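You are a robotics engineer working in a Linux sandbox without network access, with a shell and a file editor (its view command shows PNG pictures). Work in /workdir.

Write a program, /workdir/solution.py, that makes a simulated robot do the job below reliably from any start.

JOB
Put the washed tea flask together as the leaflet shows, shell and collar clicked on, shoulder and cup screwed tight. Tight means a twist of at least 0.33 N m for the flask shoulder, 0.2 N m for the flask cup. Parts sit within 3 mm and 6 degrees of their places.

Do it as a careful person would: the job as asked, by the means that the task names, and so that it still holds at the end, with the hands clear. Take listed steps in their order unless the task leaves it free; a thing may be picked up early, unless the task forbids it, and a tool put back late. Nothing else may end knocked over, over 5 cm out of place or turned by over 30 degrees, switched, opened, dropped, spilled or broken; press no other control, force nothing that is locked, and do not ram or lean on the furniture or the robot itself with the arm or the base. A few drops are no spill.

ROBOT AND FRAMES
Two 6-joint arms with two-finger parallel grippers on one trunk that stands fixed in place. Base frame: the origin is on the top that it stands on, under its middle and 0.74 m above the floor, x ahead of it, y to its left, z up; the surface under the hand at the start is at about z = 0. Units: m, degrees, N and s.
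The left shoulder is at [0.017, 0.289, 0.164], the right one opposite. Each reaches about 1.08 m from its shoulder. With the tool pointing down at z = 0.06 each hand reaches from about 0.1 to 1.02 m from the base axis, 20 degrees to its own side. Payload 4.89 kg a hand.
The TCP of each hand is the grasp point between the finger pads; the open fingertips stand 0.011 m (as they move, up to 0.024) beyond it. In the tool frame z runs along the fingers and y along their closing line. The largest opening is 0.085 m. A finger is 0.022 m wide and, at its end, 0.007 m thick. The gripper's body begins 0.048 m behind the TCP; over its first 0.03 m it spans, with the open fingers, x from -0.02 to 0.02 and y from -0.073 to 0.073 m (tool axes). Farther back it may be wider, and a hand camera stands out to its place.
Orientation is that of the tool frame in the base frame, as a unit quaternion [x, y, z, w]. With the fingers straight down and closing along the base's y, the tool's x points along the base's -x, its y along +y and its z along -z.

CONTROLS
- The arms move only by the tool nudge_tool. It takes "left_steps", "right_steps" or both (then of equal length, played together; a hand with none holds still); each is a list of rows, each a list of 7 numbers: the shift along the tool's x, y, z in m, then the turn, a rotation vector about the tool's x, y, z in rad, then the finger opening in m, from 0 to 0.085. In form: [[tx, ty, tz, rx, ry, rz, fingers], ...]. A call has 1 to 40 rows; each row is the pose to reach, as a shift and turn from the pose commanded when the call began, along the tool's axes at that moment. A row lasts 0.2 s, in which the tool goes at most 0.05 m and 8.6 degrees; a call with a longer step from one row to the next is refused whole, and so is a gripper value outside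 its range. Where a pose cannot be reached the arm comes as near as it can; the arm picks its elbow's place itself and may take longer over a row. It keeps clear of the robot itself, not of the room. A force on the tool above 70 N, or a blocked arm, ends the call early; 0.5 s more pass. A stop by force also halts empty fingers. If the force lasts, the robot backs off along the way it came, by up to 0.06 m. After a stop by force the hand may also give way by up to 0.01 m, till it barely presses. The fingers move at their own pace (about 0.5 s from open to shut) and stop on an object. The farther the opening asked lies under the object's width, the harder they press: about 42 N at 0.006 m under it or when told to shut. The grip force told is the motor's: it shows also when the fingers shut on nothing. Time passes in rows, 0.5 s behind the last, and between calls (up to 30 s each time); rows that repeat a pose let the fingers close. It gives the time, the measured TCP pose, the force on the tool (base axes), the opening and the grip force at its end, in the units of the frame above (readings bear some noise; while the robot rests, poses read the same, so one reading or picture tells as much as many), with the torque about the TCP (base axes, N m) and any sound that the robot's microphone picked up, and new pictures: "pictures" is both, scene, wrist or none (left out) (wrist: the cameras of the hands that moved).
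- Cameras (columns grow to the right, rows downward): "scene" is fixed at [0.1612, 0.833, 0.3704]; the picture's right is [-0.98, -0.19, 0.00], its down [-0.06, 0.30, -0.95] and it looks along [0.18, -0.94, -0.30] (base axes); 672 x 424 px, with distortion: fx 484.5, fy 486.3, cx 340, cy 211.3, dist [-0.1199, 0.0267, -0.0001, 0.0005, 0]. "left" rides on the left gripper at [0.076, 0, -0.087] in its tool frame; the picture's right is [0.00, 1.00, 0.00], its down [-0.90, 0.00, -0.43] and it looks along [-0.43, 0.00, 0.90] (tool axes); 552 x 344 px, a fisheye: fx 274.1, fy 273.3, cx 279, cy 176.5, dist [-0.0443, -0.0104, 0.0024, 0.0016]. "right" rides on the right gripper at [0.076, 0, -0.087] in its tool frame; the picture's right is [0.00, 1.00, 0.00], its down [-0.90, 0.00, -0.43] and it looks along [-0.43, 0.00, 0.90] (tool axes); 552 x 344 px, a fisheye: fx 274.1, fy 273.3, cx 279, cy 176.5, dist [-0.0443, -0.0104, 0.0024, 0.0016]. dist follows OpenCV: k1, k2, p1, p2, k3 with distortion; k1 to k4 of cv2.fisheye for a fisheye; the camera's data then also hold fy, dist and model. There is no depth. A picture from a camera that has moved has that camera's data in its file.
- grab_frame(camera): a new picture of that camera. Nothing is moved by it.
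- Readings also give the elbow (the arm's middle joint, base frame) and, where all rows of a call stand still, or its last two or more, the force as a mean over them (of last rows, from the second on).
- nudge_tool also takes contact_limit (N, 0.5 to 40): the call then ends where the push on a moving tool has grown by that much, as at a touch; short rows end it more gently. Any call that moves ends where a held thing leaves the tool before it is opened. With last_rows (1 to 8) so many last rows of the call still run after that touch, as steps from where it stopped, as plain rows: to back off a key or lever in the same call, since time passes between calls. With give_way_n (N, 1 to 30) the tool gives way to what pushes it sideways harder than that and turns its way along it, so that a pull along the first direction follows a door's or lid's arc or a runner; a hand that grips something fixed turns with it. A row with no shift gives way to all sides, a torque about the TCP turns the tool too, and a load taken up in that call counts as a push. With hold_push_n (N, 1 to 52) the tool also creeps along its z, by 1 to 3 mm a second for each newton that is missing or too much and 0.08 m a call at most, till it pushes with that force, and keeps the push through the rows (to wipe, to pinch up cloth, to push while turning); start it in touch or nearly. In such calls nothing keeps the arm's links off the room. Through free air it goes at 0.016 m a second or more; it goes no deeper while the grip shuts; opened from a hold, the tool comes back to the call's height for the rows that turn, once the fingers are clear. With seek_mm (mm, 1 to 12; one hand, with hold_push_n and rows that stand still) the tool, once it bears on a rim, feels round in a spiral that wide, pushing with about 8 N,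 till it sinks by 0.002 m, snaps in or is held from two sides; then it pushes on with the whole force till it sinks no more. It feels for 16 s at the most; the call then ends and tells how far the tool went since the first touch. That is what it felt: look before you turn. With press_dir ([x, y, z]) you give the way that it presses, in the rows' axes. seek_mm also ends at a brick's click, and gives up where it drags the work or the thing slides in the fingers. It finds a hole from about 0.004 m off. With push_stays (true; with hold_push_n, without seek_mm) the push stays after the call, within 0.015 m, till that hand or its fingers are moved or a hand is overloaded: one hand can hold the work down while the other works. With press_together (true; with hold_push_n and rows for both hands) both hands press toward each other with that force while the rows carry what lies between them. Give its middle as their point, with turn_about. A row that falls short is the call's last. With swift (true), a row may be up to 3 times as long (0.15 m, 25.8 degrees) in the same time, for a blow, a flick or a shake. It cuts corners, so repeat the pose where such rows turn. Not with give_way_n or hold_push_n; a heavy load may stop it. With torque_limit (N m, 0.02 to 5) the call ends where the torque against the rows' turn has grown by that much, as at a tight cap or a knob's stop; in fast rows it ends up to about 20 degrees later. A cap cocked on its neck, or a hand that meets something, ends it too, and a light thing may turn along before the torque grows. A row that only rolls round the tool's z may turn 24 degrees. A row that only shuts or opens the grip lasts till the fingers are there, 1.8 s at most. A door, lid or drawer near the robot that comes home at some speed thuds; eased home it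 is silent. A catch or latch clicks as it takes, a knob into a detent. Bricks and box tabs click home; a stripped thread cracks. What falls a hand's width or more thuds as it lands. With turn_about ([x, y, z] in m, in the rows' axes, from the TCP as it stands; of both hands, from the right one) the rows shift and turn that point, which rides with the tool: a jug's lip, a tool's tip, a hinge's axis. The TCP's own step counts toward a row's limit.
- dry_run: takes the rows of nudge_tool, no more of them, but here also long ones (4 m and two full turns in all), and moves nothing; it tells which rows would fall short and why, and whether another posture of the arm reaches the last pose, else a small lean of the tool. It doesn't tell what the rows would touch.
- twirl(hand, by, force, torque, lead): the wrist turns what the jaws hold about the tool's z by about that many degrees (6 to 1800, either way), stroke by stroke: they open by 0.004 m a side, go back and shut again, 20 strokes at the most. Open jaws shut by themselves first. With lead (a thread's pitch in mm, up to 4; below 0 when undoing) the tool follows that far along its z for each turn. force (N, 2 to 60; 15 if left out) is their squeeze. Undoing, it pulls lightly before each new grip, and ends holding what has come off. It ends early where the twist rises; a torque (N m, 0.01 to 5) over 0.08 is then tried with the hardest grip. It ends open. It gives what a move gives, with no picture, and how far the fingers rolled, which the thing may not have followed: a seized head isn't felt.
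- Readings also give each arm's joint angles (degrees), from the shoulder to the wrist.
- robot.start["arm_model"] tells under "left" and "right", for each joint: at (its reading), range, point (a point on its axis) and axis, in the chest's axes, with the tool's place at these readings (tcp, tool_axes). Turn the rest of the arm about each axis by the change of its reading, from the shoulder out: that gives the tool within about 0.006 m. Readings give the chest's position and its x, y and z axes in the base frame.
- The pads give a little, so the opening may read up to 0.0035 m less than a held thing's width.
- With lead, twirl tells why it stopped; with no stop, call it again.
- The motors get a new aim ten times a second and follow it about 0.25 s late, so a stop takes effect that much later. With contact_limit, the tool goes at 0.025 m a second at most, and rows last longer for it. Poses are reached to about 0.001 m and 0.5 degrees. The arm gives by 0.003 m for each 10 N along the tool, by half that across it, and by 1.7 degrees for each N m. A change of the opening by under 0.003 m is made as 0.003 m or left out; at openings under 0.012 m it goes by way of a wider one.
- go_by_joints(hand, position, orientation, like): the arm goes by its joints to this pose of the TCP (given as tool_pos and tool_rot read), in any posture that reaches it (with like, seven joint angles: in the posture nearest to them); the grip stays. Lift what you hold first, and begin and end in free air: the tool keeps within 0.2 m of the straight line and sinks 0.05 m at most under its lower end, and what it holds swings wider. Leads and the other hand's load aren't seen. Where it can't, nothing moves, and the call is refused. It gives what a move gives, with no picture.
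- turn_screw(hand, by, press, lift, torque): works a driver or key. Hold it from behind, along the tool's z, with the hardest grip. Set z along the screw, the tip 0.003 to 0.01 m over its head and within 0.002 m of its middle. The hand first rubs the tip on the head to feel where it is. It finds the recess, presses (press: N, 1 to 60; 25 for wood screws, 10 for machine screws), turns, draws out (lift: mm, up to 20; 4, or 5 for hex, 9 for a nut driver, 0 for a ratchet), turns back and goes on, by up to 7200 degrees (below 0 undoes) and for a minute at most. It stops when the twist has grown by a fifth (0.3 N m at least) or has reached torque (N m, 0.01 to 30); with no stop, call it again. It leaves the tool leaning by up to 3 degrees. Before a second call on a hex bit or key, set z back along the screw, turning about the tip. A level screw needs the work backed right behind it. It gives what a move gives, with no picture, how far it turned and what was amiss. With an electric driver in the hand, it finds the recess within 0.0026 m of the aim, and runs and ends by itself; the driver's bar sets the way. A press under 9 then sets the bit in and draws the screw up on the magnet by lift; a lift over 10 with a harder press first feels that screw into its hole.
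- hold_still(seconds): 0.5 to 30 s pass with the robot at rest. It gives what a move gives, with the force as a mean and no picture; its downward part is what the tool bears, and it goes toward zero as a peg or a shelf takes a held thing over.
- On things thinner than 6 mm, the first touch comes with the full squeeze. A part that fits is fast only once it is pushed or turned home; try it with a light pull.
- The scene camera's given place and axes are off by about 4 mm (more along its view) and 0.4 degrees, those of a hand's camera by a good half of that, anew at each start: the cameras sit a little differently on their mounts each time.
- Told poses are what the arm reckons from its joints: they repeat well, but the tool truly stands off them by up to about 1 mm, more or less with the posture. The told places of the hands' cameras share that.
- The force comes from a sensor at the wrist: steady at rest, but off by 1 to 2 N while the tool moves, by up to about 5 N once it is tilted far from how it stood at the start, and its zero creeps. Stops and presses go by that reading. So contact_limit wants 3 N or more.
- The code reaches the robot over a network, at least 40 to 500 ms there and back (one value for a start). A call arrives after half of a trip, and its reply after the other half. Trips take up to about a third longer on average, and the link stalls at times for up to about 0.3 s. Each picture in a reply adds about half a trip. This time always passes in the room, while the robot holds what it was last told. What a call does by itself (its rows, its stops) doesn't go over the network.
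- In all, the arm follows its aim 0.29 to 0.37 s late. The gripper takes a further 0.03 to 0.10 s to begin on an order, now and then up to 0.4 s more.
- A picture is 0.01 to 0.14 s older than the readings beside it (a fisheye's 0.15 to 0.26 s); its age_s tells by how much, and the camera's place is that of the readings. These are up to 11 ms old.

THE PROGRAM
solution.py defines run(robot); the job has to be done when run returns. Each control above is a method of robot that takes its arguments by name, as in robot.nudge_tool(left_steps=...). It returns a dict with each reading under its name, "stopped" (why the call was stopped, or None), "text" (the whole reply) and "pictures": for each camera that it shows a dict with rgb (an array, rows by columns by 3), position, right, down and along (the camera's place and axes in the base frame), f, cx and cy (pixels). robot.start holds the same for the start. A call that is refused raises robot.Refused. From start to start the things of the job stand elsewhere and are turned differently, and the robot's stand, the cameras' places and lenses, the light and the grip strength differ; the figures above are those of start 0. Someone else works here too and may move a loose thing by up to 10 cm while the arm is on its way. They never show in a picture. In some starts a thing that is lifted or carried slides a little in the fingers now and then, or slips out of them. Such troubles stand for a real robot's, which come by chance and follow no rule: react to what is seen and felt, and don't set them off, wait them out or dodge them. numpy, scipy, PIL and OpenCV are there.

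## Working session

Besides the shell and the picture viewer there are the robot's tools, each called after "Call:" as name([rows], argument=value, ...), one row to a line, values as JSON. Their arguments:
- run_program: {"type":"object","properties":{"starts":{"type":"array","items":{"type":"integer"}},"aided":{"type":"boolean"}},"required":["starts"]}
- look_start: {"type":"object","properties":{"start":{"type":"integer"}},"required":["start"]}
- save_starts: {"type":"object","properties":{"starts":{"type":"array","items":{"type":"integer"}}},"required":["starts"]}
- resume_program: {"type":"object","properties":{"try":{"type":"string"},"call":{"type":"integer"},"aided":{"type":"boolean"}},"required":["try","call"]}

Start 0 reads:
time_s: 0.0
left_tool_pos: [0.5482, 0.1193, 0.2688]
left_tool_rot: [-0.001, 1.0, 0.0, 0.0]
left_ft_force: [0.0, 0.0, 0.0]
left_torque: [0.0, 0.0, 0.0]
left_grip_width: 0.0852
left_grip_force: 0.0
left_joint angles: [18.1, 9.8, 0.0, 90.8, 100.6, 90.0, 18.2]
left_elbow: [0.1261, 0.3911, 0.5831]
right_tool_pos: [0.5957, -0.3809, 0.3424]
right_tool_rot: [-0.002, 1.0, -0.002, 0.001]
right_ft_force: [0.0, 0.0, 0.0]
right_torque: [0.0, 0.0, 0.0]
right_grip_width: 0.0852
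right_grip_force: 0.1
right_joint angles: [-10.2, 3.8, 0.0, 86.8, 90.7, 90.2, -10.3]
right_elbow: [0.0891, -0.4181, 0.588]
chest position: [0.0001, 0.0001, 0.164]
chest axes: [[1.0, 0.0004, 0.0], [-0.0004, 1.0, 0.0], [0.0, 0.0, 1.0]]
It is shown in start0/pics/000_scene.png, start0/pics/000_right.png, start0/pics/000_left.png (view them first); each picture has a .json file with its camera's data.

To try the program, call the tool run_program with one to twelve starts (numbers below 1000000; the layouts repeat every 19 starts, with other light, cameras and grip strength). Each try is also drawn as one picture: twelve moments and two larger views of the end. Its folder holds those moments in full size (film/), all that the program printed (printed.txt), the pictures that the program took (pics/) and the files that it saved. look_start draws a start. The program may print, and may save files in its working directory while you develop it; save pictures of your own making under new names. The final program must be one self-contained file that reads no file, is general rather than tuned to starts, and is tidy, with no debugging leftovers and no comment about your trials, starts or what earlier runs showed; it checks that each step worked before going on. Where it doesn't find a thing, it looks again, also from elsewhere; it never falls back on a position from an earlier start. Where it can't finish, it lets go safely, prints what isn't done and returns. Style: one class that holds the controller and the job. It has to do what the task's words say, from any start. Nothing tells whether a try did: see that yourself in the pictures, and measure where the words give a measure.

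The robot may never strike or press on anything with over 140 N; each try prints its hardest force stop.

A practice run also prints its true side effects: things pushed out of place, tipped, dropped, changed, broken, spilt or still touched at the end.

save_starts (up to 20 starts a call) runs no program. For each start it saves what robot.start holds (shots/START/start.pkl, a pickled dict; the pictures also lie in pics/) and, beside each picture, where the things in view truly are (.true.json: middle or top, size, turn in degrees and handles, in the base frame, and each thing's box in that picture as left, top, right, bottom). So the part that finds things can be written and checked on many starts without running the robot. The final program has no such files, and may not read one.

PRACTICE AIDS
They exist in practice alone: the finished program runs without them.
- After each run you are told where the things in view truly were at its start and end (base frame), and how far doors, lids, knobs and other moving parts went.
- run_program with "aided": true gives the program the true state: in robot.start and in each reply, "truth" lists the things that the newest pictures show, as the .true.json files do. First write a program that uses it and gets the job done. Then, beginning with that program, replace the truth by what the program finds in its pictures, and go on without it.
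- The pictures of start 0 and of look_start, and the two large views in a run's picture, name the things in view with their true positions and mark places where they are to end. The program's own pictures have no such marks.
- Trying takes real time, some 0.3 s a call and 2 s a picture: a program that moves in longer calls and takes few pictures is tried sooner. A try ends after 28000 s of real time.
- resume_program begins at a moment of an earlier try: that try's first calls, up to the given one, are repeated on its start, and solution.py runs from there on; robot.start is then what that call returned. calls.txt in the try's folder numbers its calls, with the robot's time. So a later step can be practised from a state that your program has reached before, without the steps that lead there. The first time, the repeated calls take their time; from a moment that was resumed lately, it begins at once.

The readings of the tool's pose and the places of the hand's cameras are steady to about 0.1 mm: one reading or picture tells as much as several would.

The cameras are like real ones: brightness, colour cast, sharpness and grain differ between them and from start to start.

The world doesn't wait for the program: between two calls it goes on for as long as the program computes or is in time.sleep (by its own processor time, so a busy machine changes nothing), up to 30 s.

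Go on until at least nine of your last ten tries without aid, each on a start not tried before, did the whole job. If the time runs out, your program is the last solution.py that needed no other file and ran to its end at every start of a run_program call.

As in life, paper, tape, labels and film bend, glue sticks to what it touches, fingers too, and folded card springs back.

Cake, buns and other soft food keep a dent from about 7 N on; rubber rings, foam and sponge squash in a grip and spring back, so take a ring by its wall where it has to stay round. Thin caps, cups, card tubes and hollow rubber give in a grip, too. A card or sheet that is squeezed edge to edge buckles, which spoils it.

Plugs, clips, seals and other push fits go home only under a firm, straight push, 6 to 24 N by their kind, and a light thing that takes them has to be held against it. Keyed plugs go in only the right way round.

```bash
cd /workdir; ls -laR . | head -50; cat start0/pics/*.json; nproc; free -g; python3 -V; pip list 2>/dev/null
```

```text
.:
total 16
drwxr-xr-x  4 agent agent 4096 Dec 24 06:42 .
drwxr-xr-x 22 root  root  4096 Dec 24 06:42 ..
drwxr-xr-x  2 agent agent 4096 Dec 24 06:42 pics
drwxr-xr-x  3 agent agent 4096 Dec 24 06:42 start0

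./pics:
total 8
drwxr-xr-x 2 agent agent 4096 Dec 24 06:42 .
drwxr-xr-x 4 agent agent 4096 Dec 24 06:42 ..

./start0:
total 12
drwxr-xr-x 3 agent agent 4096 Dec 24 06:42 .
drwxr-xr-x 4 agent agent 4096 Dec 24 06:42 ..
drwxr-xr-x 2 agent agent 4096 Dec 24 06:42 pics

./start0/pics:
total 964
drwxr-xr-x 2 agent agent   4096 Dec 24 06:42 .
drwxr-xr-x 3 agent agent   4096 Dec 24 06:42 ..
-rw-r--r-- 1 agent agent    274 Jan  1  1970 000_left.json
-rw-r--r-- 1 agent agent 315751 Jan  1  1970 000_left.png
-rw-r--r-- 1 agent agent    275 Jan  1  1970 000_right.json
-rw-r--r-- 1 agent agent 273531 Jan  1  1970 000_right.png
-rw-r--r-- 1 agent agent    277 Jan  1  1970 000_scene.json
-rw-r--r-- 1 agent agent 371615 Jan  1  1970 000_scene.png
{"position": [0.4727, 0.1194, 0.3564], "right": [-0.0016, 1.0, -0.0011], "down": [0.9023, 0.0019, 0.4312], "along": [0.4312, -0.0004, -0.9023], "f": 274.1, "cx": 279.0, "cy": 176.5, "fy": 273.3, "dist": [-0.0443, -0.0104, 0.0024, 0.0016], "model": "fisheye", "age_s": 0.187}{"position": [0.5201, -0.3818, 0.4299], "right": [-0.0033, 1.0, -0.0043], "down": [0.9017, 0.0048, 0.4324], "along": [0.4324, -0.0025, -0.9017], "f": 274.1, "cx": 279.0, "cy": 176.5, "fy": 273.3, "dist": [-0.0443, -0.0104, 0.0024, 0.0016], "model": "fisheye", "age_s": 0.203}{"position": [0.1612, 0.833, 0.3704], "right": [-0.9824, -0.1865, 0.0], "down": [-0.0567, 0.2988, -0.9526], "along": [0.1777, -0.9359, -0.3041], "f": 484.5, "cx": 340.0, "cy": 211.3, "fy": 486.3, "dist": [-0.1199, 0.0267, -0.0001, 0.0005, 0], "model": "radial", "age_s": 0.076}2
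               total        used        free      shared  buff/cache   available
Mem:               3           0           3           0           0           3
Swap:              0           0           0
Python 3.13.15
```

View /workdir/start0/pics/000_scene.png

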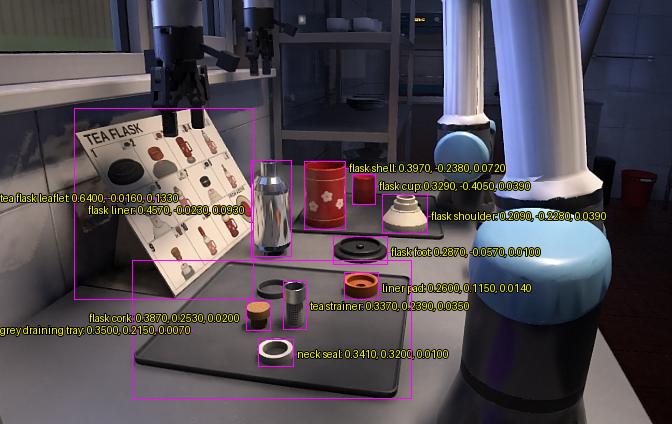

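View /workdir/start0/pics/000_left.png

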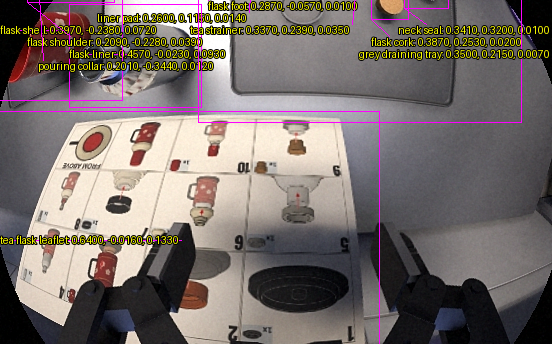

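View /workdir/start0/pics/000_right.png

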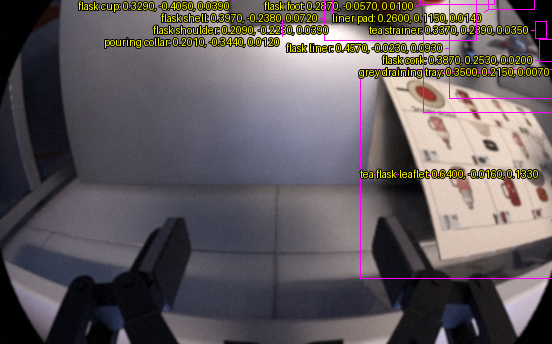

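Call:
save_starts(starts=[0,1,2,3,4,5,6,7,8,9,10,11,12,13,14,15,16,17,18])

```text
shots/0: start.pkl, pics/000_scene.true.json, pics/000_right.true.json, pics/000_left.true.json
shots/1: start.pkl, pics/000_scene.true.json, pics/000_right.true.json, pics/000_left.true.json
shots/2: start.pkl, pics/000_scene.true.json, pics/000_right.true.json, pics/000_left.true.json
shots/3: start.pkl, pics/000_scene.true.json, pics/000_right.true.json, pics/000_left.true.json
shots/4: start.pkl, pics/000_scene.true.json, pics/000_right.true.json, pics/000_left.true.json
shots/5: start.pkl, pics/000_scene.true.json, pics/000_right.true.json, pics/000_left.true.json
shots/6: start.pkl, pics/000_scene.true.json, pics/000_right.true.json, pics/000_left.true.json
shots/7: start.pkl, pics/000_scene.true.json, pics/000_right.true.json, pics/000_left.true.json
shots/8: start.pkl, pics/000_scene.true.json, pics/000_right.true.json, pics/000_left.true.json
shots/9: start.pkl, pics/000_scene.true.json, pics/000_right.true.json, pics/000_left.true.json
shots/10: start.pkl, pics/000_scene.true.json, pics/000_right.true.json, pics/000_left.true.json
shots/11: start.pkl, pics/000_scene.true.json, pics/000_right.true.json, pics/000_left.true.json
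shots/12: start.pkl, pics/000_scene.true.json, pics/000_right.true.json, pics/000_left.true.json
shots/13: start.pkl, pics/000_scene.true.json, pics/000_right.true.json, pics/000_left.true.json
shots/14: start.pkl, pics/000_scene.true.json, pics/000_right.true.json, pics/000_left.true.json
shots/15: start.pkl, pics/000_scene.true.json, pics/000_right.true.json, pics/000_left.true.json
shots/16: start.pkl, pics/000_scene.true.json, pics/000_right.true.json, pics/000_left.true.json
shots/17: start.pkl, pics/000_scene.true.json, pics/000_right.true.json, pics/000_left.true.json
shots/18: start.pkl, pics/000_scene.true.json, pics/000_right.true.json, pics/000_left.true.json
```

Call:
look_start(start=1)

```text
time_s: 0.0
left_tool_pos: [0.5609, -0.0048, 0.3338]
left_tool_rot: [0.0, 1.0, 0.0, 0.0]
left_ft_force: [0.0, 0.0, 0.0]
left_torque: [0.0, 0.0, 0.0]
left_grip_width: 0.0852
left_grip_force: 0.0
left_joint angles: [28.5, 20.8, 0.0, 67.0, 87.9, 90.0, 28.5]
left_elbow: [0.1889, 0.342, 0.561]
right_tool_pos: [0.5901, -0.4461, 0.2592]
right_tool_rot: [0.0, 1.0, 0.0, 0.0]
right_ft_force: [0.0, 0.0, 0.0]
right_torque: [0.0, 0.0, 0.0]
right_grip_width: 0.0852
right_grip_force: 0.1
right_joint angles: [-17.4, 4.2, 0.0, 98.6, 102.8, 90.0, -17.4]
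right_elbow: [0.0921, -0.423, 0.588]
chest position: [-0.0001, 0.0, 0.1641]
chest axes: [[1.0, 0.0, 0.0], [0.0, 1.0, 0.0], [0.0, 0.0, 1.0]]
pictures: runs/002_start1/pics/000_scene.png, runs/002_start1/pics/000_right.png, runs/002_start1/pics/000_left.png
```

```bash
cd /workdir; ls . shots/0 shots/0/pics runs/*; cat shots/0/pics/000_scene.true.json; python3 -c "
import pickle
d=pickle.load(open('shots/0/start.pkl','rb'))
for k,v in d.items():
    if k!='pictures': print(k, v)
    else:
        for c,p in v.items(): print(c,{a:(b if a!='rgb' else b.shape) for a,b in p.items()})
"; python3 -c "
import numpy, scipy, cv2, PIL
print(numpy.__version__, scipy.__version__, cv2.__version__, PIL.__version__)
"; python3 -c "import matplotlib"; python3 -c "import torch"; python3 -c "import sklearn"; which gcc g++ cc
```

```text
.:
pics
runs
shots
start0

runs/002_start1:
pics

shots/0:
pics
start.pkl

shots/0/pics:
000_left.json
000_left.png
000_left.true.json
000_right.json
000_right.png
000_right.true.json
000_scene.json
000_scene.png
000_scene.true.json
{"time_s": 0.0, "things": [{"name": "flask foot", "centre": [0.287, -0.057, 0.01], "size": [0.108, 0.108, 0.019], "yaw": -96.0, "tilt": 0, "foot_top_z": [0.0, 0.019], "box": [333, 236, 387, 264]}, {"name": "liner pad", "centre": [0.26, 0.115, 0.014], "size": [0.056, 0.056, 0.02], "yaw": -90.0, "tilt": 0, "foot_top_z": [0.004, 0.024], "box": [344, 272, 378, 299]}, {"name": "flask liner", "centre": [0.457, -0.023, 0.093], "size": [0.074, 0.074, 0.185], "yaw": 5.0, "tilt": 0, "foot_top_z": [0.0, 0.185], "box": [251, 160, 291, 256]}, {"name": "neck seal", "centre": [0.341, 0.32, 0.01], "size": [0.043, 0.045, 0.012], "yaw": 156.0, "tilt": 0, "foot_top_z": [0.004, 0.016], "box": [258, 339, 293, 366]}, {"name": "tea strainer", "centre":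 [0.337, 0.239, 0.035], "size": [0.03, 0.032, 0.062], "yaw": -88.0, "tilt": 0, "foot_top_z": [0.004, 0.066], "box": [283, 281, 306, 329]}, {"name": "flask cork", "centre": [0.387, 0.253, 0.02], "size": [0.033, 0.033, 0.031], "yaw": -75.0, "tilt": 0, "foot_top_z": [0.004, 0.035], "box": [246, 301, 270, 330]}, {"name": "flask shell", "centre": [0.397, -0.238, 0.072], "size": [0.136, 0.094, 0.135], "yaw": -81.0, "tilt": 0, "foot_top_z": [0.004, 0.139], "box": [304, 161, 345, 229]}, {"name": "flask shoulder", "centre": [0.209, -0.228, 0.039], "size": [0.102, 0.102, 0.069], "yaw": -87.0, "tilt": 0, "foot_top_z": [0.004, 0.073], "box": [382, 194, 427, 233]}, {"name": "pouring collar", "centre": [0.201, -0.344, 0.012], "size": [0.052, 0.052, 0.016], "yaw": -87.0, "tilt": 0, "foot_top_z": [0.004, 0.02]}, {"name": "flask cup", "centre": [0.329, -0.405, 0.039], "size": [0.061, 0.061, 0.069], "yaw": -13.0, "tilt": 0, "foot_top_z": [0.004, 0.073], "box": [352, 174, 375, 204]}, {"name": "tea flask leaflet", "centre": [0.64, -0.016, 0.133], "size": [0.42, 0.193, 0.265], "yaw": -92.0, "tilt": 0, "foot_top_z": [0.0, 0.265], "box": [74, 108, 253, 299]}, {"name": "grey draining tray", "centre": [0.35, 0.215, 0.007], "size": [0.32, 0.34, 0.014], "yaw": -90.0, "tilt": 0, "foot_top_z": [0.0, 0.014], "box": [132, 260, 411, 398]}]}stopped None
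text time_s: 0.0
left_tool_pos: [0.5482, 0.1193, 0.2688]
left_tool_rot: [-0.001, 1.0, 0.0, 0.0]
left_ft_force: [0.0, 0.0, 0.0]
left_torque: [0.0, 0.0, 0.0]
left_grip_width: 0.0852
left_grip_force: 0.0
left_joint angles: [18.1, 9.8, 0.0, 90.8, 100.6, 90.0, 18.2]
left_elbow: [0.1261, 0.3911, 0.5831]
right_tool_pos: [0.5957, -0.3809, 0.3424]
right_tool_rot: [-0.002, 1.0, -0.002, 0.001]
right_ft_force: [0.0, 0.0, 0.0]
right_torque: [0.0, 0.0, 0.0]
right_grip_width: 0.0852
right_grip_force: 0.1
right_joint angles: [-10.2, 3.8, 0.0, 86.8, 90.7, 90.2, -10.3]
right_elbow: [0.0891, -0.4181, 0.588]
chest position: [0.0001, 0.0001, 0.164]
chest axes: [[1.0, 0.0004, 0.0], [-0.0004, 1.0, 0.0], [0.0, 0.0, 1.0]]
time_s 0.0
left_tool_pos [0.5482, 0.1193, 0.2688]
left_tool_rot [-0.001, 1.0, 0.0, 0.0]
left_ft_force [0.0, 0.0, 0.0]
left_torque [0.0, 0.0, 0.0]
left_grip_width 0.0852
left_grip_force 0.0
left_joint angles [18.1, 9.8, 0.0, 90.8, 100.6, 90.0, 18.2]
left_elbow [0.1261, 0.3911, 0.5831]
right_tool_pos [0.5957, -0.3809, 0.3424]
right_tool_rot [-0.002, 1.0, -0.002, 0.001]
right_ft_force [0.0, 0.0, 0.0]
right_torque [0.0, 0.0, 0.0]
right_grip_width 0.0852
right_grip_force 0.1
right_joint angles [-10.2, 3.8, 0.0, 86.8, 90.7, 90.2, -10.3]
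right_elbow [0.0891, -0.4181, 0.588]
chest position [0.0001, 0.0001, 0.164]
chest axes [[1.0, 0.0004, 0.0], [-0.0004, 1.0, 0.0], [0.0, 0.0, 1.0]]
scene {'position': array([0.1612, 0.833 , 0.3704]), 'right': array([-0.9824, -0.1865,  0.    ]), 'down': array([-0.0567,  0.2988, -0.9526]), 'along': array([ 0.1777, -0.9359, -0.3041]), 'f': 484.5, 'cx': 340.0, 'cy': 211.3, 'fy': 486.3, 'dist': array([-1.199e-01,  2.670e-02, -1.000e-04,  5.000e-04,  0.000e+00]), 'model': 'radial', 'age_s': 0.076, 'rgb': (424, 672, 3)}
right {'position': array([ 0.5201, -0.3818,  0.4299]), 'right': array([-0.0033,  1.    , -0.0043]), 'down': array([0.9017, 0.0048, 0.4324]), 'along': array([ 0.4324, -0.0025, -0.9017]), 'f': 274.1, 'cx': 279.0, 'cy': 176.5, 'fy': 273.3, 'dist': array([-0.0443, -0.0104,  0.0024,  0.0016]), 'model': 'fisheye', 'age_s': 0.203, 'rgb': (344, 552, 3)}
left {'position': array([0.4727, 0.1194, 0.3564]), 'right': array([-0.0016,  1.    , -0.0011]), 'down': array([0.9023, 0.0019, 0.4312]), 'along': array([ 4.312e-01, -4.000e-04, -9.023e-01]), 'f': 274.1, 'cx': 279.0, 'cy': 176.5, 'fy': 273.3, 'dist': array([-0.0443, -0.0104,  0.0024,  0.0016]), 'model': 'fisheye', 'age_s': 0.187, 'rgb': (344, 552, 3)}
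arm_model {'left': {'at': [18.11, 9.78, 0.0, 90.83, 100.62, 89.96, 18.17], 'range': [[-170.0, 170.0], [-95.0, 112.0], [0.0, 0.0], [2.0, 164.0], [-66.0, 273.0], [-170.0, 170.0], [-175.0, 175.0]], 'point': [[0.06, 0.42, 0.0], [0.0171, 0.2888, 0.0], [0.0171, 0.2888, 0.0], [0.1264, 0.3909, 0.4189], [0.4926, 0.2711, 0.3467], [0.4532, 0.1504, 0.3467], [0.5482, 0.1192, 0.2468]], 'axis': [[0.0, 0.0, -1.0], [0.3109, 0.9504, 0.0], [0.0, 0.0, 0.0], [0.3109, 0.9504, 0.0], [-0.3109, -0.9504, 0.0], [0.9504, -0.3109, 0.0003], [-0.0001, 0.0008, 1.0]], 'slides': [False, False, False, False, False, False, False], 'tcp': [0.5482, 0.1191, 0.1047], 'tool_axes': [[-1.0, -0.001, -0.0001], [-0.001, 1.0, -0.0008], [0.0001, -0.0008, -1.0]]}, 'right': {'at': [-10.2, 3.75, 0.0, 86.81, 90.69, 90.22, -10.35], 'range': [[-170.0, 170.0], [-95.0, 112.0], [0.0, 0.0], [2.0, 164.0], [-66.0, 273.0], [-170.0, 170.0], [-175.0, 175.0]], 'point': [[0.06, -0.42, 0.0], [0.0844, -0.2842, 0.0], [0.0844, -0.2842, 0.0], [0.0886, -0.418, 0.4241], [0.4744, -0.4874, 0.4203], [0.4969, -0.3624, 0.4203], [0.5954, -0.3805, 0.3205]], 'axis': [[0.0, 0.0, 1.0], [0.177, 0.9842, 0.0], [0.0, 0.0, 0.0], [0.177, 0.9842, 0.0], [-0.177, -0.9842, 0.0], [-0.9842, 0.177, -0.0022], [0.0015, -0.0041, -1.0]], 'slides': [False, False, False, False, False, False, False], 'tcp': [0.5957, -0.3811, 0.1784], 'tool_axes': [[-1.0, -0.0026, -0.0015], [-0.0026, 1.0, -0.0041], [0.0015, -0.0041, -1.0]]}}
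2.3.5 1.16.1 4.12.0 12.3.0Traceback (most recent call last):
  File "<string>", line 1, in <module>
    import matplotlib
ModuleNotFoundError: No module named 'matplotlib'
Traceback (most recent call last):
  File "<string>", line 1, in <module>
    import torch
ModuleNotFoundError: No module named 'torch'
Traceback (most recent call last):
  File "<string>", line 1, in <module>
    import sklearn
ModuleNotFoundError: No module named 'sklearn'
which: no gcc in (/usr/local/sbin:/usr/local/bin:/usr/sbin:/usr/bin:/sbin:/bin)
which: no g++ in (/usr/local/sbin:/usr/local/bin:/usr/sbin:/usr/bin:/sbin:/bin)
which: no cc in (/usr/local/sbin:/usr/local/bin:/usr/sbin:/usr/bin:/sbin:/bin)
```

View /workdir/runs/002_start1/pics/000_scene.png

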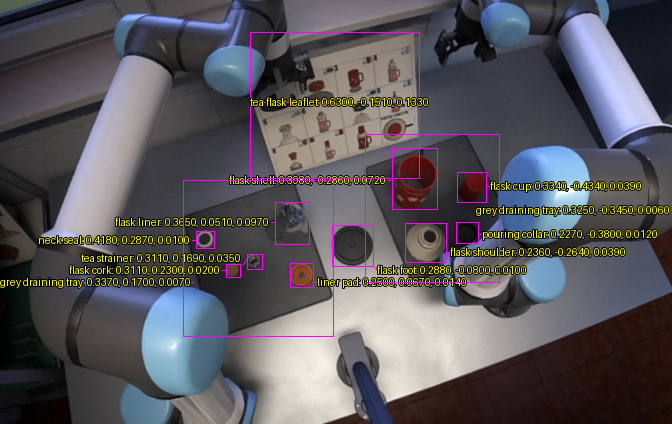

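```bash
cd /workdir; mkdir -p dev view; cat > dev/lay.py <<'E'
import json,pickle,numpy as np,cv2
ims=[]
for s in range(19):
    d=pickle.load(open(f'shots/{s}/start.pkl','rb'))
    T={}
    for c in ['scene','left','right']:
        for t in json.load(open(f'shots/{s}/pics/000_{c}.true.json'))['things']:
            T[(t['name'],tuple(t['centre']))]=t
    print('== start',s,'scene',d['pictures']['scene']['position'],d['pictures']['scene']['rgb'].shape,d['pictures']['scene']['f'],'L',d['left_tool_pos'],'R',d['right_tool_pos'],d['chest position'], d['pictures']['left']['rgb'].shape, d['pictures']['left']['f'],d['pictures']['left']['model'])
    print('   ','; '.join(f"{t['name'].split()[-1]} {t['centre'][0]:.3f} {t['centre'][1]:.3f} {t['centre'][2]:.3f} y{t['yaw']:.0f}"+(f" T{t['tilt']}" if t['tilt'] else '') for t in T.values()))
    im=d['pictures']['scene']['rgb'][:,:,::-1].copy()
    im=cv2.resize(im,(672,424))
    cv2.putText(im,str(s),(10,30),0,1,(0,255,255),2)
    ims.append(im)
ims.append(ims[0]*0)
for k in range(0,20,6):
    a=ims[k:k+6]
    while len(a)<6:a.append(ims[0]*0)
    cv2.imwrite(f'view/sc{k//6}.png',np.vstack([np.hstack(a[i:i+2]) for i in (0,2,4)]))
E
python3 dev/lay.py
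```

```text
== start 0 scene [0.1612 0.833  0.3704] (424, 672, 3) 484.5 L [0.5482, 0.1193, 0.2688] R [0.5957, -0.3809, 0.3424] [0.0001, 0.0001, 0.164] (344, 552, 3) 274.1 fisheye
    foot 0.287 -0.057 0.010 y-96; pad 0.260 0.115 0.014 y-90; liner 0.457 -0.023 0.093 y5; seal 0.341 0.320 0.010 y156; strainer 0.337 0.239 0.035 y-88; cork 0.387 0.253 0.020 y-75; shell 0.397 -0.238 0.072 y-81; shoulder 0.209 -0.228 0.039 y-87; collar 0.201 -0.344 0.012 y-87; cup 0.329 -0.405 0.039 y-13; leaflet 0.640 -0.016 0.133 y-92; tray 0.350 0.215 0.007 y-90
== start 1 scene [0.0464 0.0263 1.0515] (424, 672, 3) 409.7 L [0.5609, -0.0048, 0.3338] R [0.5901, -0.4461, 0.2592] [-0.0001, 0.0, 0.1641] (344, 552, 3) 274.1 fisheye
    foot 0.288 -0.080 0.010 y175; pad 0.250 0.067 0.014 y-88; liner 0.365 0.051 0.097 y125; seal 0.418 0.287 0.010 y88; strainer 0.311 0.169 0.035 y60; cork 0.311 0.230 0.020 y79; shell 0.398 -0.286 0.072 y-33; shoulder 0.236 -0.264 0.039 y-87; collar 0.227 -0.380 0.012 y-87; cup 0.334 -0.434 0.039 y-67; leaflet 0.630 -0.151 0.133 y-90; tray 0.325 -0.345 0.006 y-87; tray 0.337 0.170 0.007 y-88
== start 2 scene [ 0.0164 -0.7308  0.5388] (424, 672, 3) 500.8 L [0.5119, 0.3561, 0.2763] R [0.5467, -0.1272, 0.2676] [-0.0, -0.0, 0.1641] (344, 552, 3) 274.1 fisheye
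    foot 0.350 0.068 0.010 y-95; pad 0.371 0.197 0.014 y92; liner 0.495 0.210 0.097 y96; seal 0.489 0.326 0.010 y78; strainer 0.301 0.421 0.035 y-77; cork 0.378 0.372 0.020 y7; shell 0.430 -0.122 0.072 y-1; shoulder 0.293 -0.090 0.039 y-91; collar 0.277 -0.205 0.012 y-91; cup 0.424 -0.304 0.039 y-169; leaflet 0.691 0.063 0.133 y-88; tray 0.400 0.315 0.007 y-90; tray 0.377 -0.176 0.006 y-91
== start 3 scene [0.0896 0.7451 0.5332] (424, 672, 3) 412.5 L [0.542, 0.1462, 0.3321] R [0.5335, -0.3093, 0.3496] [0.0, -0.0, 0.1639] (344, 552, 3) 274.1 fisheye
    foot 0.251 -0.074 0.010 y-86; pad 0.192 0.072 0.014 y10; liner 0.315 0.130 0.097 y48; seal 0.190 0.288 0.010 y132; strainer 0.264 0.290 0.035 y53; cork 0.191 0.216 0.020 y-164; shell 0.394 -0.225 0.072 y-158; shoulder 0.215 -0.240 0.039 y-90; collar 0.200 -0.355 0.012 y-90; cup 0.324 -0.431 0.039 y175; leaflet 0.594 -0.058 0.133 y-91; tray 0.300 0.165 0.007 y-90; tray 0.300 -0.325 0.006 y-90
== start 4 scene [ 0.1586 -0.8341  0.4484] (424, 672, 3) 500.4 L [0.5166, 0.2184, 0.3337] R [0.6189, -0.3568, 0.2527] [0.0002, 0.0001, 0.1639] (344, 552, 3) 274.1 fisheye
    foot 0.355 0.022 0.010 y-94; pad 0.310 0.165 0.014 y-90; liner 0.517 0.025 0.093 y-62; seal 0.504 0.261 0.010 y159; strainer 0.369 0.247 0.035 y-14; cork 0.387 0.310 0.020 y-115; shell 0.468 -0.145 0.072 y173; shoulder 0.306 -0.145 0.039 y-87; collar 0.297 -0.261 0.012 y-87; cup 0.371 -0.349 0.039 y132; tray 0.400 0.265 0.007 y-90; tray 0.395 -0.226 0.006 y-87; leaflet 0.690 -0.005 0.133 y-89
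== start 5 scene [-0.0095 -0.7542  0.4275] (424, 672, 3) 490.2 L [0.5204, 0.2101, 0.2817] R [0.4889, -0.2751, 0.253] [-0.0, -0.0001, 0.164] (344, 552, 3) 274.1 fisheye
    foot 0.371 0.005 0.010 y-110; pad 0.344 0.129 0.014 y-19; liner 0.514 0.124 0.097 y-58; seal 0.365 0.263 0.010 y24; strainer 0.479 0.278 0.035 y-45; cork 0.417 0.379 0.020 y39; shell 0.442 -0.200 0.072 y-56; shoulder 0.277 -0.159 0.039 y-92; collar 0.257 -0.273 0.012 y-92; cup 0.384 -0.353 0.039 y104; tray 0.359 -0.248 0.006 y-92; tray 0.392 0.254 0.007 y-90; leaflet 0.680 -0.008 0.133 y-89
== start 6 scene [ 0.0143 -1.1098  0.5831] (424, 672, 3) 516.8 L [0.5594, 0.3759, 0.2863] R [0.5511, -0.1033, 0.3339] [0.0001, 0.0, 0.164] (344, 552, 3) 274.1 fisheye
    foot 0.336 0.054 0.010 y-90; pad 0.325 0.189 0.014 y-40; liner 0.472 0.059 0.093 y-87; seal 0.474 0.440 0.010 y173; strainer 0.294 0.448 0.035 y-26; cork 0.367 0.309 0.020 y-42; shell 0.462 -0.107 0.072 y-136; shoulder 0.315 -0.090 0.039 y-90; collar 0.300 -0.205 0.012 y-90; cup 0.431 -0.298 0.039 y121; leaflet 0.685 0.070 0.133 y-90; tray 0.394 0.311 0.007 y-89; tray 0.400 -0.175 0.006 y-90
== start 7 scene [ 0.1365 -0.8655  0.424 ] (424, 672, 3) 507.3 L [0.6501, 0.2377, 0.258] R [0.6128, -0.3466, 0.2667] [0.0001, -0.0, 0.1641] (344, 552, 3) 274.1 fisheye
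    foot 0.354 -0.024 0.010 y-92; pad 0.270 0.110 0.014 y-79; liner 0.503 -0.040 0.093 y113; seal 0.366 0.346 0.010 y-83; strainer 0.445 0.338 0.035 y26; cork 0.323 0.232 0.020 y-42; shell 0.434 -0.250 0.072 y-99; shoulder 0.305 -0.199 0.039 y-99; collar 0.273 -0.310 0.012 y-99; cup 0.441 -0.407 0.039 y70; leaflet 0.690 -0.037 0.133 y-90; tray 0.400 0.215 0.007 y-90; tray 0.377 -0.296 0.006 y-99
== start 8 scene [0.1623 0.715  0.5049] (424, 672, 3) 472.4 L [0.5715, 0.1832, 0.2597] R [0.5697, -0.4392, 0.266] [-0.0001, -0.0, 0.1638] (344, 552, 3) 274.1 fisheye
    foot 0.340 -0.083 0.010 y-88; pad 0.314 0.036 0.014 y25; liner 0.415 0.130 0.097 y125; seal 0.314 0.139 0.010 y81; strainer 0.472 0.234 0.035 y158; cork 0.412 0.257 0.020 y-106; shell 0.432 -0.276 0.072 y-87; shoulder 0.295 -0.253 0.039 y-87; collar 0.287 -0.368 0.012 y-87; cup 0.396 -0.402 0.039 y-49; tray 0.400 0.165 0.007 y-90; leaflet 0.693 -0.077 0.133 y-91; tray 0.385 -0.332 0.006 y-87
== start 9 scene [0.0051 0.7862 0.4216] (424, 672, 3) 481.5 L [0.535, 0.1686, 0.2738] R [0.4964, -0.2629, 0.3102] [-0.0001, 0.0001, 0.164] (344, 552, 3) 274.1 fisheye
    foot 0.301 0.031 0.010 y-88; pad 0.341 0.163 0.014 y-165; liner 0.435 -0.015 0.093 y-1; seal 0.301 0.306 0.010 y-94; strainer 0.439 0.250 0.035 y89; cork 0.339 0.379 0.020 y-99; shell 0.444 -0.165 0.072 y70; shoulder 0.267 -0.173 0.039 y-90; collar 0.252 -0.288 0.012 y-90; cup 0.406 -0.346 0.039 y-78; leaflet 0.688 0.063 0.133 y-87; tray 0.390 0.267 0.007 y-89; tray 0.352 -0.258 0.006 y-90
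== start 10 scene [ 0.0957 -0.7611  0.5532] (424, 672, 3) 442.8 L [0.5085, 0.2368, 0.3378] R [0.6567, -0.2579, 0.2787] [0.0002, 0.0001, 0.164] (344, 552, 3) 274.1 fisheye
    foot 0.318 0.003 0.010 y-79; pad 0.224 0.175 0.014 y175; liner 0.415 0.144 0.097 y-125; seal 0.329 0.246 0.010 y-52; strainer 0.369 0.399 0.035 y-132; cork 0.253 0.391 0.020 y98; shell 0.385 -0.183 0.072 y156; shoulder 0.221 -0.159 0.039 y-91; collar 0.203 -0.274 0.012 y-91; cup 0.296 -0.354 0.039 y-179; leaflet 0.641 0.003 0.133 y-88; tray 0.350 0.265 0.007 y-90; tray 0.304 -0.246 0.006 y-91
== start 11 scene [0.0549 0.0335 1.0764] (424, 672, 3) 422.1 L [0.5344, 0.1718, 0.2821] R [0.6437, -0.4755, 0.2653] [-0.0001, 0.0001, 0.1639] (344, 552, 3) 274.1 fisheye
    foot 0.297 -0.034 0.010 y-86; pad 0.261 0.085 0.014 y38; liner 0.470 -0.019 0.093 y-167; seal 0.260 0.270 0.010 y104; strainer 0.331 0.278 0.035 y-12; cork 0.436 0.220 0.020 y138; shell 0.428 -0.164 0.072 y98; shoulder 0.239 -0.206 0.039 y-86; collar 0.232 -0.322 0.012 y-86; cup 0.357 -0.367 0.039 y-77; leaflet 0.644 -0.051 0.133 y-90; tray 0.338 0.207 0.007 y-88
== start 12 scene [-0.0128  0.6641  0.4127] (424, 672, 3) 487.6 L [0.4743, 0.023, 0.2849] R [0.6105, -0.4523, 0.2642] [-0.0, 0.0001, 0.164] (344, 552, 3) 274.1 fisheye
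    foot 0.360 -0.072 0.010 y-95; pad 0.289 0.057 0.014 y-135; liner 0.504 -0.072 0.093 y-170; seal 0.342 0.150 0.010 y-90; strainer 0.357 0.240 0.035 y35; cork 0.288 0.240 0.020 y149; shell 0.424 -0.287 0.072 y-98; shoulder 0.295 -0.238 0.039 y-98; collar 0.264 -0.351 0.012 y-98; cup 0.380 -0.450 0.039 y63; leaflet 0.685 -0.080 0.133 y-90; tray 0.400 0.165 0.007 y-90; tray 0.368 -0.334 0.006 y-98
== start 13 scene [0.156  0.823  0.4554] (424, 672, 3) 466.8 L [0.5787, 0.2565, 0.2903] R [0.589, -0.1733, 0.3249] [0.0, 0.0002, 0.164] (344, 552, 3) 274.1 fisheye
    foot 0.295 0.020 0.010 y-90; pad 0.260 0.165 0.014 y-90; liner 0.350 0.146 0.097 y-109; seal 0.378 0.342 0.010 y112; strainer 0.296 0.330 0.035 y25; cork 0.341 0.270 0.020 y1; shell 0.400 -0.171 0.072 y-90; shoulder 0.265 -0.140 0.039 y-90; collar 0.250 -0.255 0.012 y-90; cup 0.325 -0.347 0.039 y-112; leaflet 0.647 0.019 0.133 y-89; tray 0.350 0.265 0.007 y-90; tray 0.350 -0.225 0.006 y-90
== start 14 scene [0.1514 0.9048 0.3959] (424, 672, 3) 463.8 L [0.6032, 0.408, 0.2507] R [0.54, -0.1525, 0.2535] [0.0001, 0.0, 0.164] (344, 552, 3) 274.1 fisheye
    foot 0.345 0.063 0.010 y-64; pad 0.296 0.223 0.014 y47; liner 0.481 0.196 0.097 y163; seal 0.386 0.331 0.010 y66; strainer 0.439 0.416 0.035 y-172; cork 0.302 0.453 0.020 y-85; shell 0.406 -0.138 0.072 y110; shoulder 0.270 -0.115 0.039 y-95; collar 0.246 -0.228 0.012 y-95; cup 0.436 -0.293 0.039 y-95; leaflet 0.684 0.068 0.133 y-91; tray 0.348 -0.207 0.006 y-95; tray 0.400 0.315 0.007 y-90
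== start 15 scene [0.0814 0.7701 0.3772] (424, 672, 3) 501.7 L [0.5597, 0.0349, 0.3306] R [0.5835, -0.4456, 0.2668] [0.0002, 0.0, 0.1639] (344, 552, 3) 274.1 fisheye
    foot 0.304 -0.085 0.010 y8; pad 0.310 0.065 0.014 y-90; liner 0.409 0.038 0.097 y-4; seal 0.394 0.285 0.010 y27; strainer 0.460 0.256 0.035 y-23; cork 0.503 0.182 0.020 y-58; shell 0.409 -0.312 0.072 y-91; shoulder 0.275 -0.279 0.039 y-91; collar 0.258 -0.393 0.012 y-91; cup 0.373 -0.436 0.039 y50; leaflet 0.686 -0.101 0.133 y-90; tray 0.358 -0.365 0.006 y-91; tray 0.400 0.165 0.007 y-90
== start 16 scene [ 0.116 -0.804  0.473] (424, 672, 3) 498.9 L [0.5772, 0.1488, 0.2521] R [0.5317, -0.2969, 0.333] [-0.0001, -0.0001, 0.1639] (344, 552, 3) 274.1 fisheye
    foot 0.361 0.030 0.010 y-93; pad 0.272 0.174 0.014 y-90; liner 0.489 0.008 0.093 y167; seal 0.306 0.396 0.010 y20; strainer 0.312 0.254 0.035 y-136; cork 0.497 0.254 0.020 y-8; shell 0.415 -0.181 0.072 y142; shoulder 0.266 -0.145 0.039 y-96; collar 0.239 -0.258 0.012 y-96; cup 0.408 -0.358 0.039 y-175; leaflet 0.686 0.046 0.133 y-89; tray 0.400 0.265 0.007 y-90; tray 0.341 -0.238 0.006 y-96
== start 17 scene [0.1847 0.7744 0.3194] (424, 672, 3) 472.3 L [0.539, 0.1549, 0.2796] R [0.6238, -0.3406, 0.2848] [-0.0001, -0.0002, 0.1639] (344, 552, 3) 274.1 fisheye
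    foot 0.389 -0.094 0.010 y-93; pad 0.343 0.072 0.014 y89; liner 0.505 0.044 0.097 y-58; seal 0.375 0.296 0.010 y174; strainer 0.440 0.261 0.035 y-111; cork 0.489 0.173 0.020 y178; shell 0.458 -0.257 0.072 y-136; shoulder 0.298 -0.246 0.039 y-92; collar 0.278 -0.360 0.012 y-92; cup 0.425 -0.416 0.039 y44; leaflet 0.685 -0.139 0.133 y-90; tray 0.400 0.165 0.007 y-90; tray 0.380 -0.334 0.006 y-92
== start 18 scene [ 0.1192 -0.941   0.5019] (424, 672, 3) 490.5 L [0.6439, 0.067, 0.2571] R [0.6129, -0.508, 0.279] [0.0, 0.0, 0.164] (344, 552, 3) 274.1 fisheye
    foot 0.344 -0.079 0.010 y-84; pad 0.309 0.064 0.014 y-86; liner 0.484 -0.081 0.093 y29; seal 0.289 0.285 0.010 y-88; strainer 0.435 0.316 0.035 y-141; cork 0.346 0.223 0.020 y155; shell 0.424 -0.272 0.072 y84; shoulder 0.261 -0.279 0.039 y-82; collar 0.261 -0.395 0.012 y-82; cup 0.378 -0.452 0.039 y-42; leaflet 0.691 -0.087 0.133 y-92; tray 0.393 0.170 0.007 y-86; tray 0.356 -0.352 0.006 y-82
```

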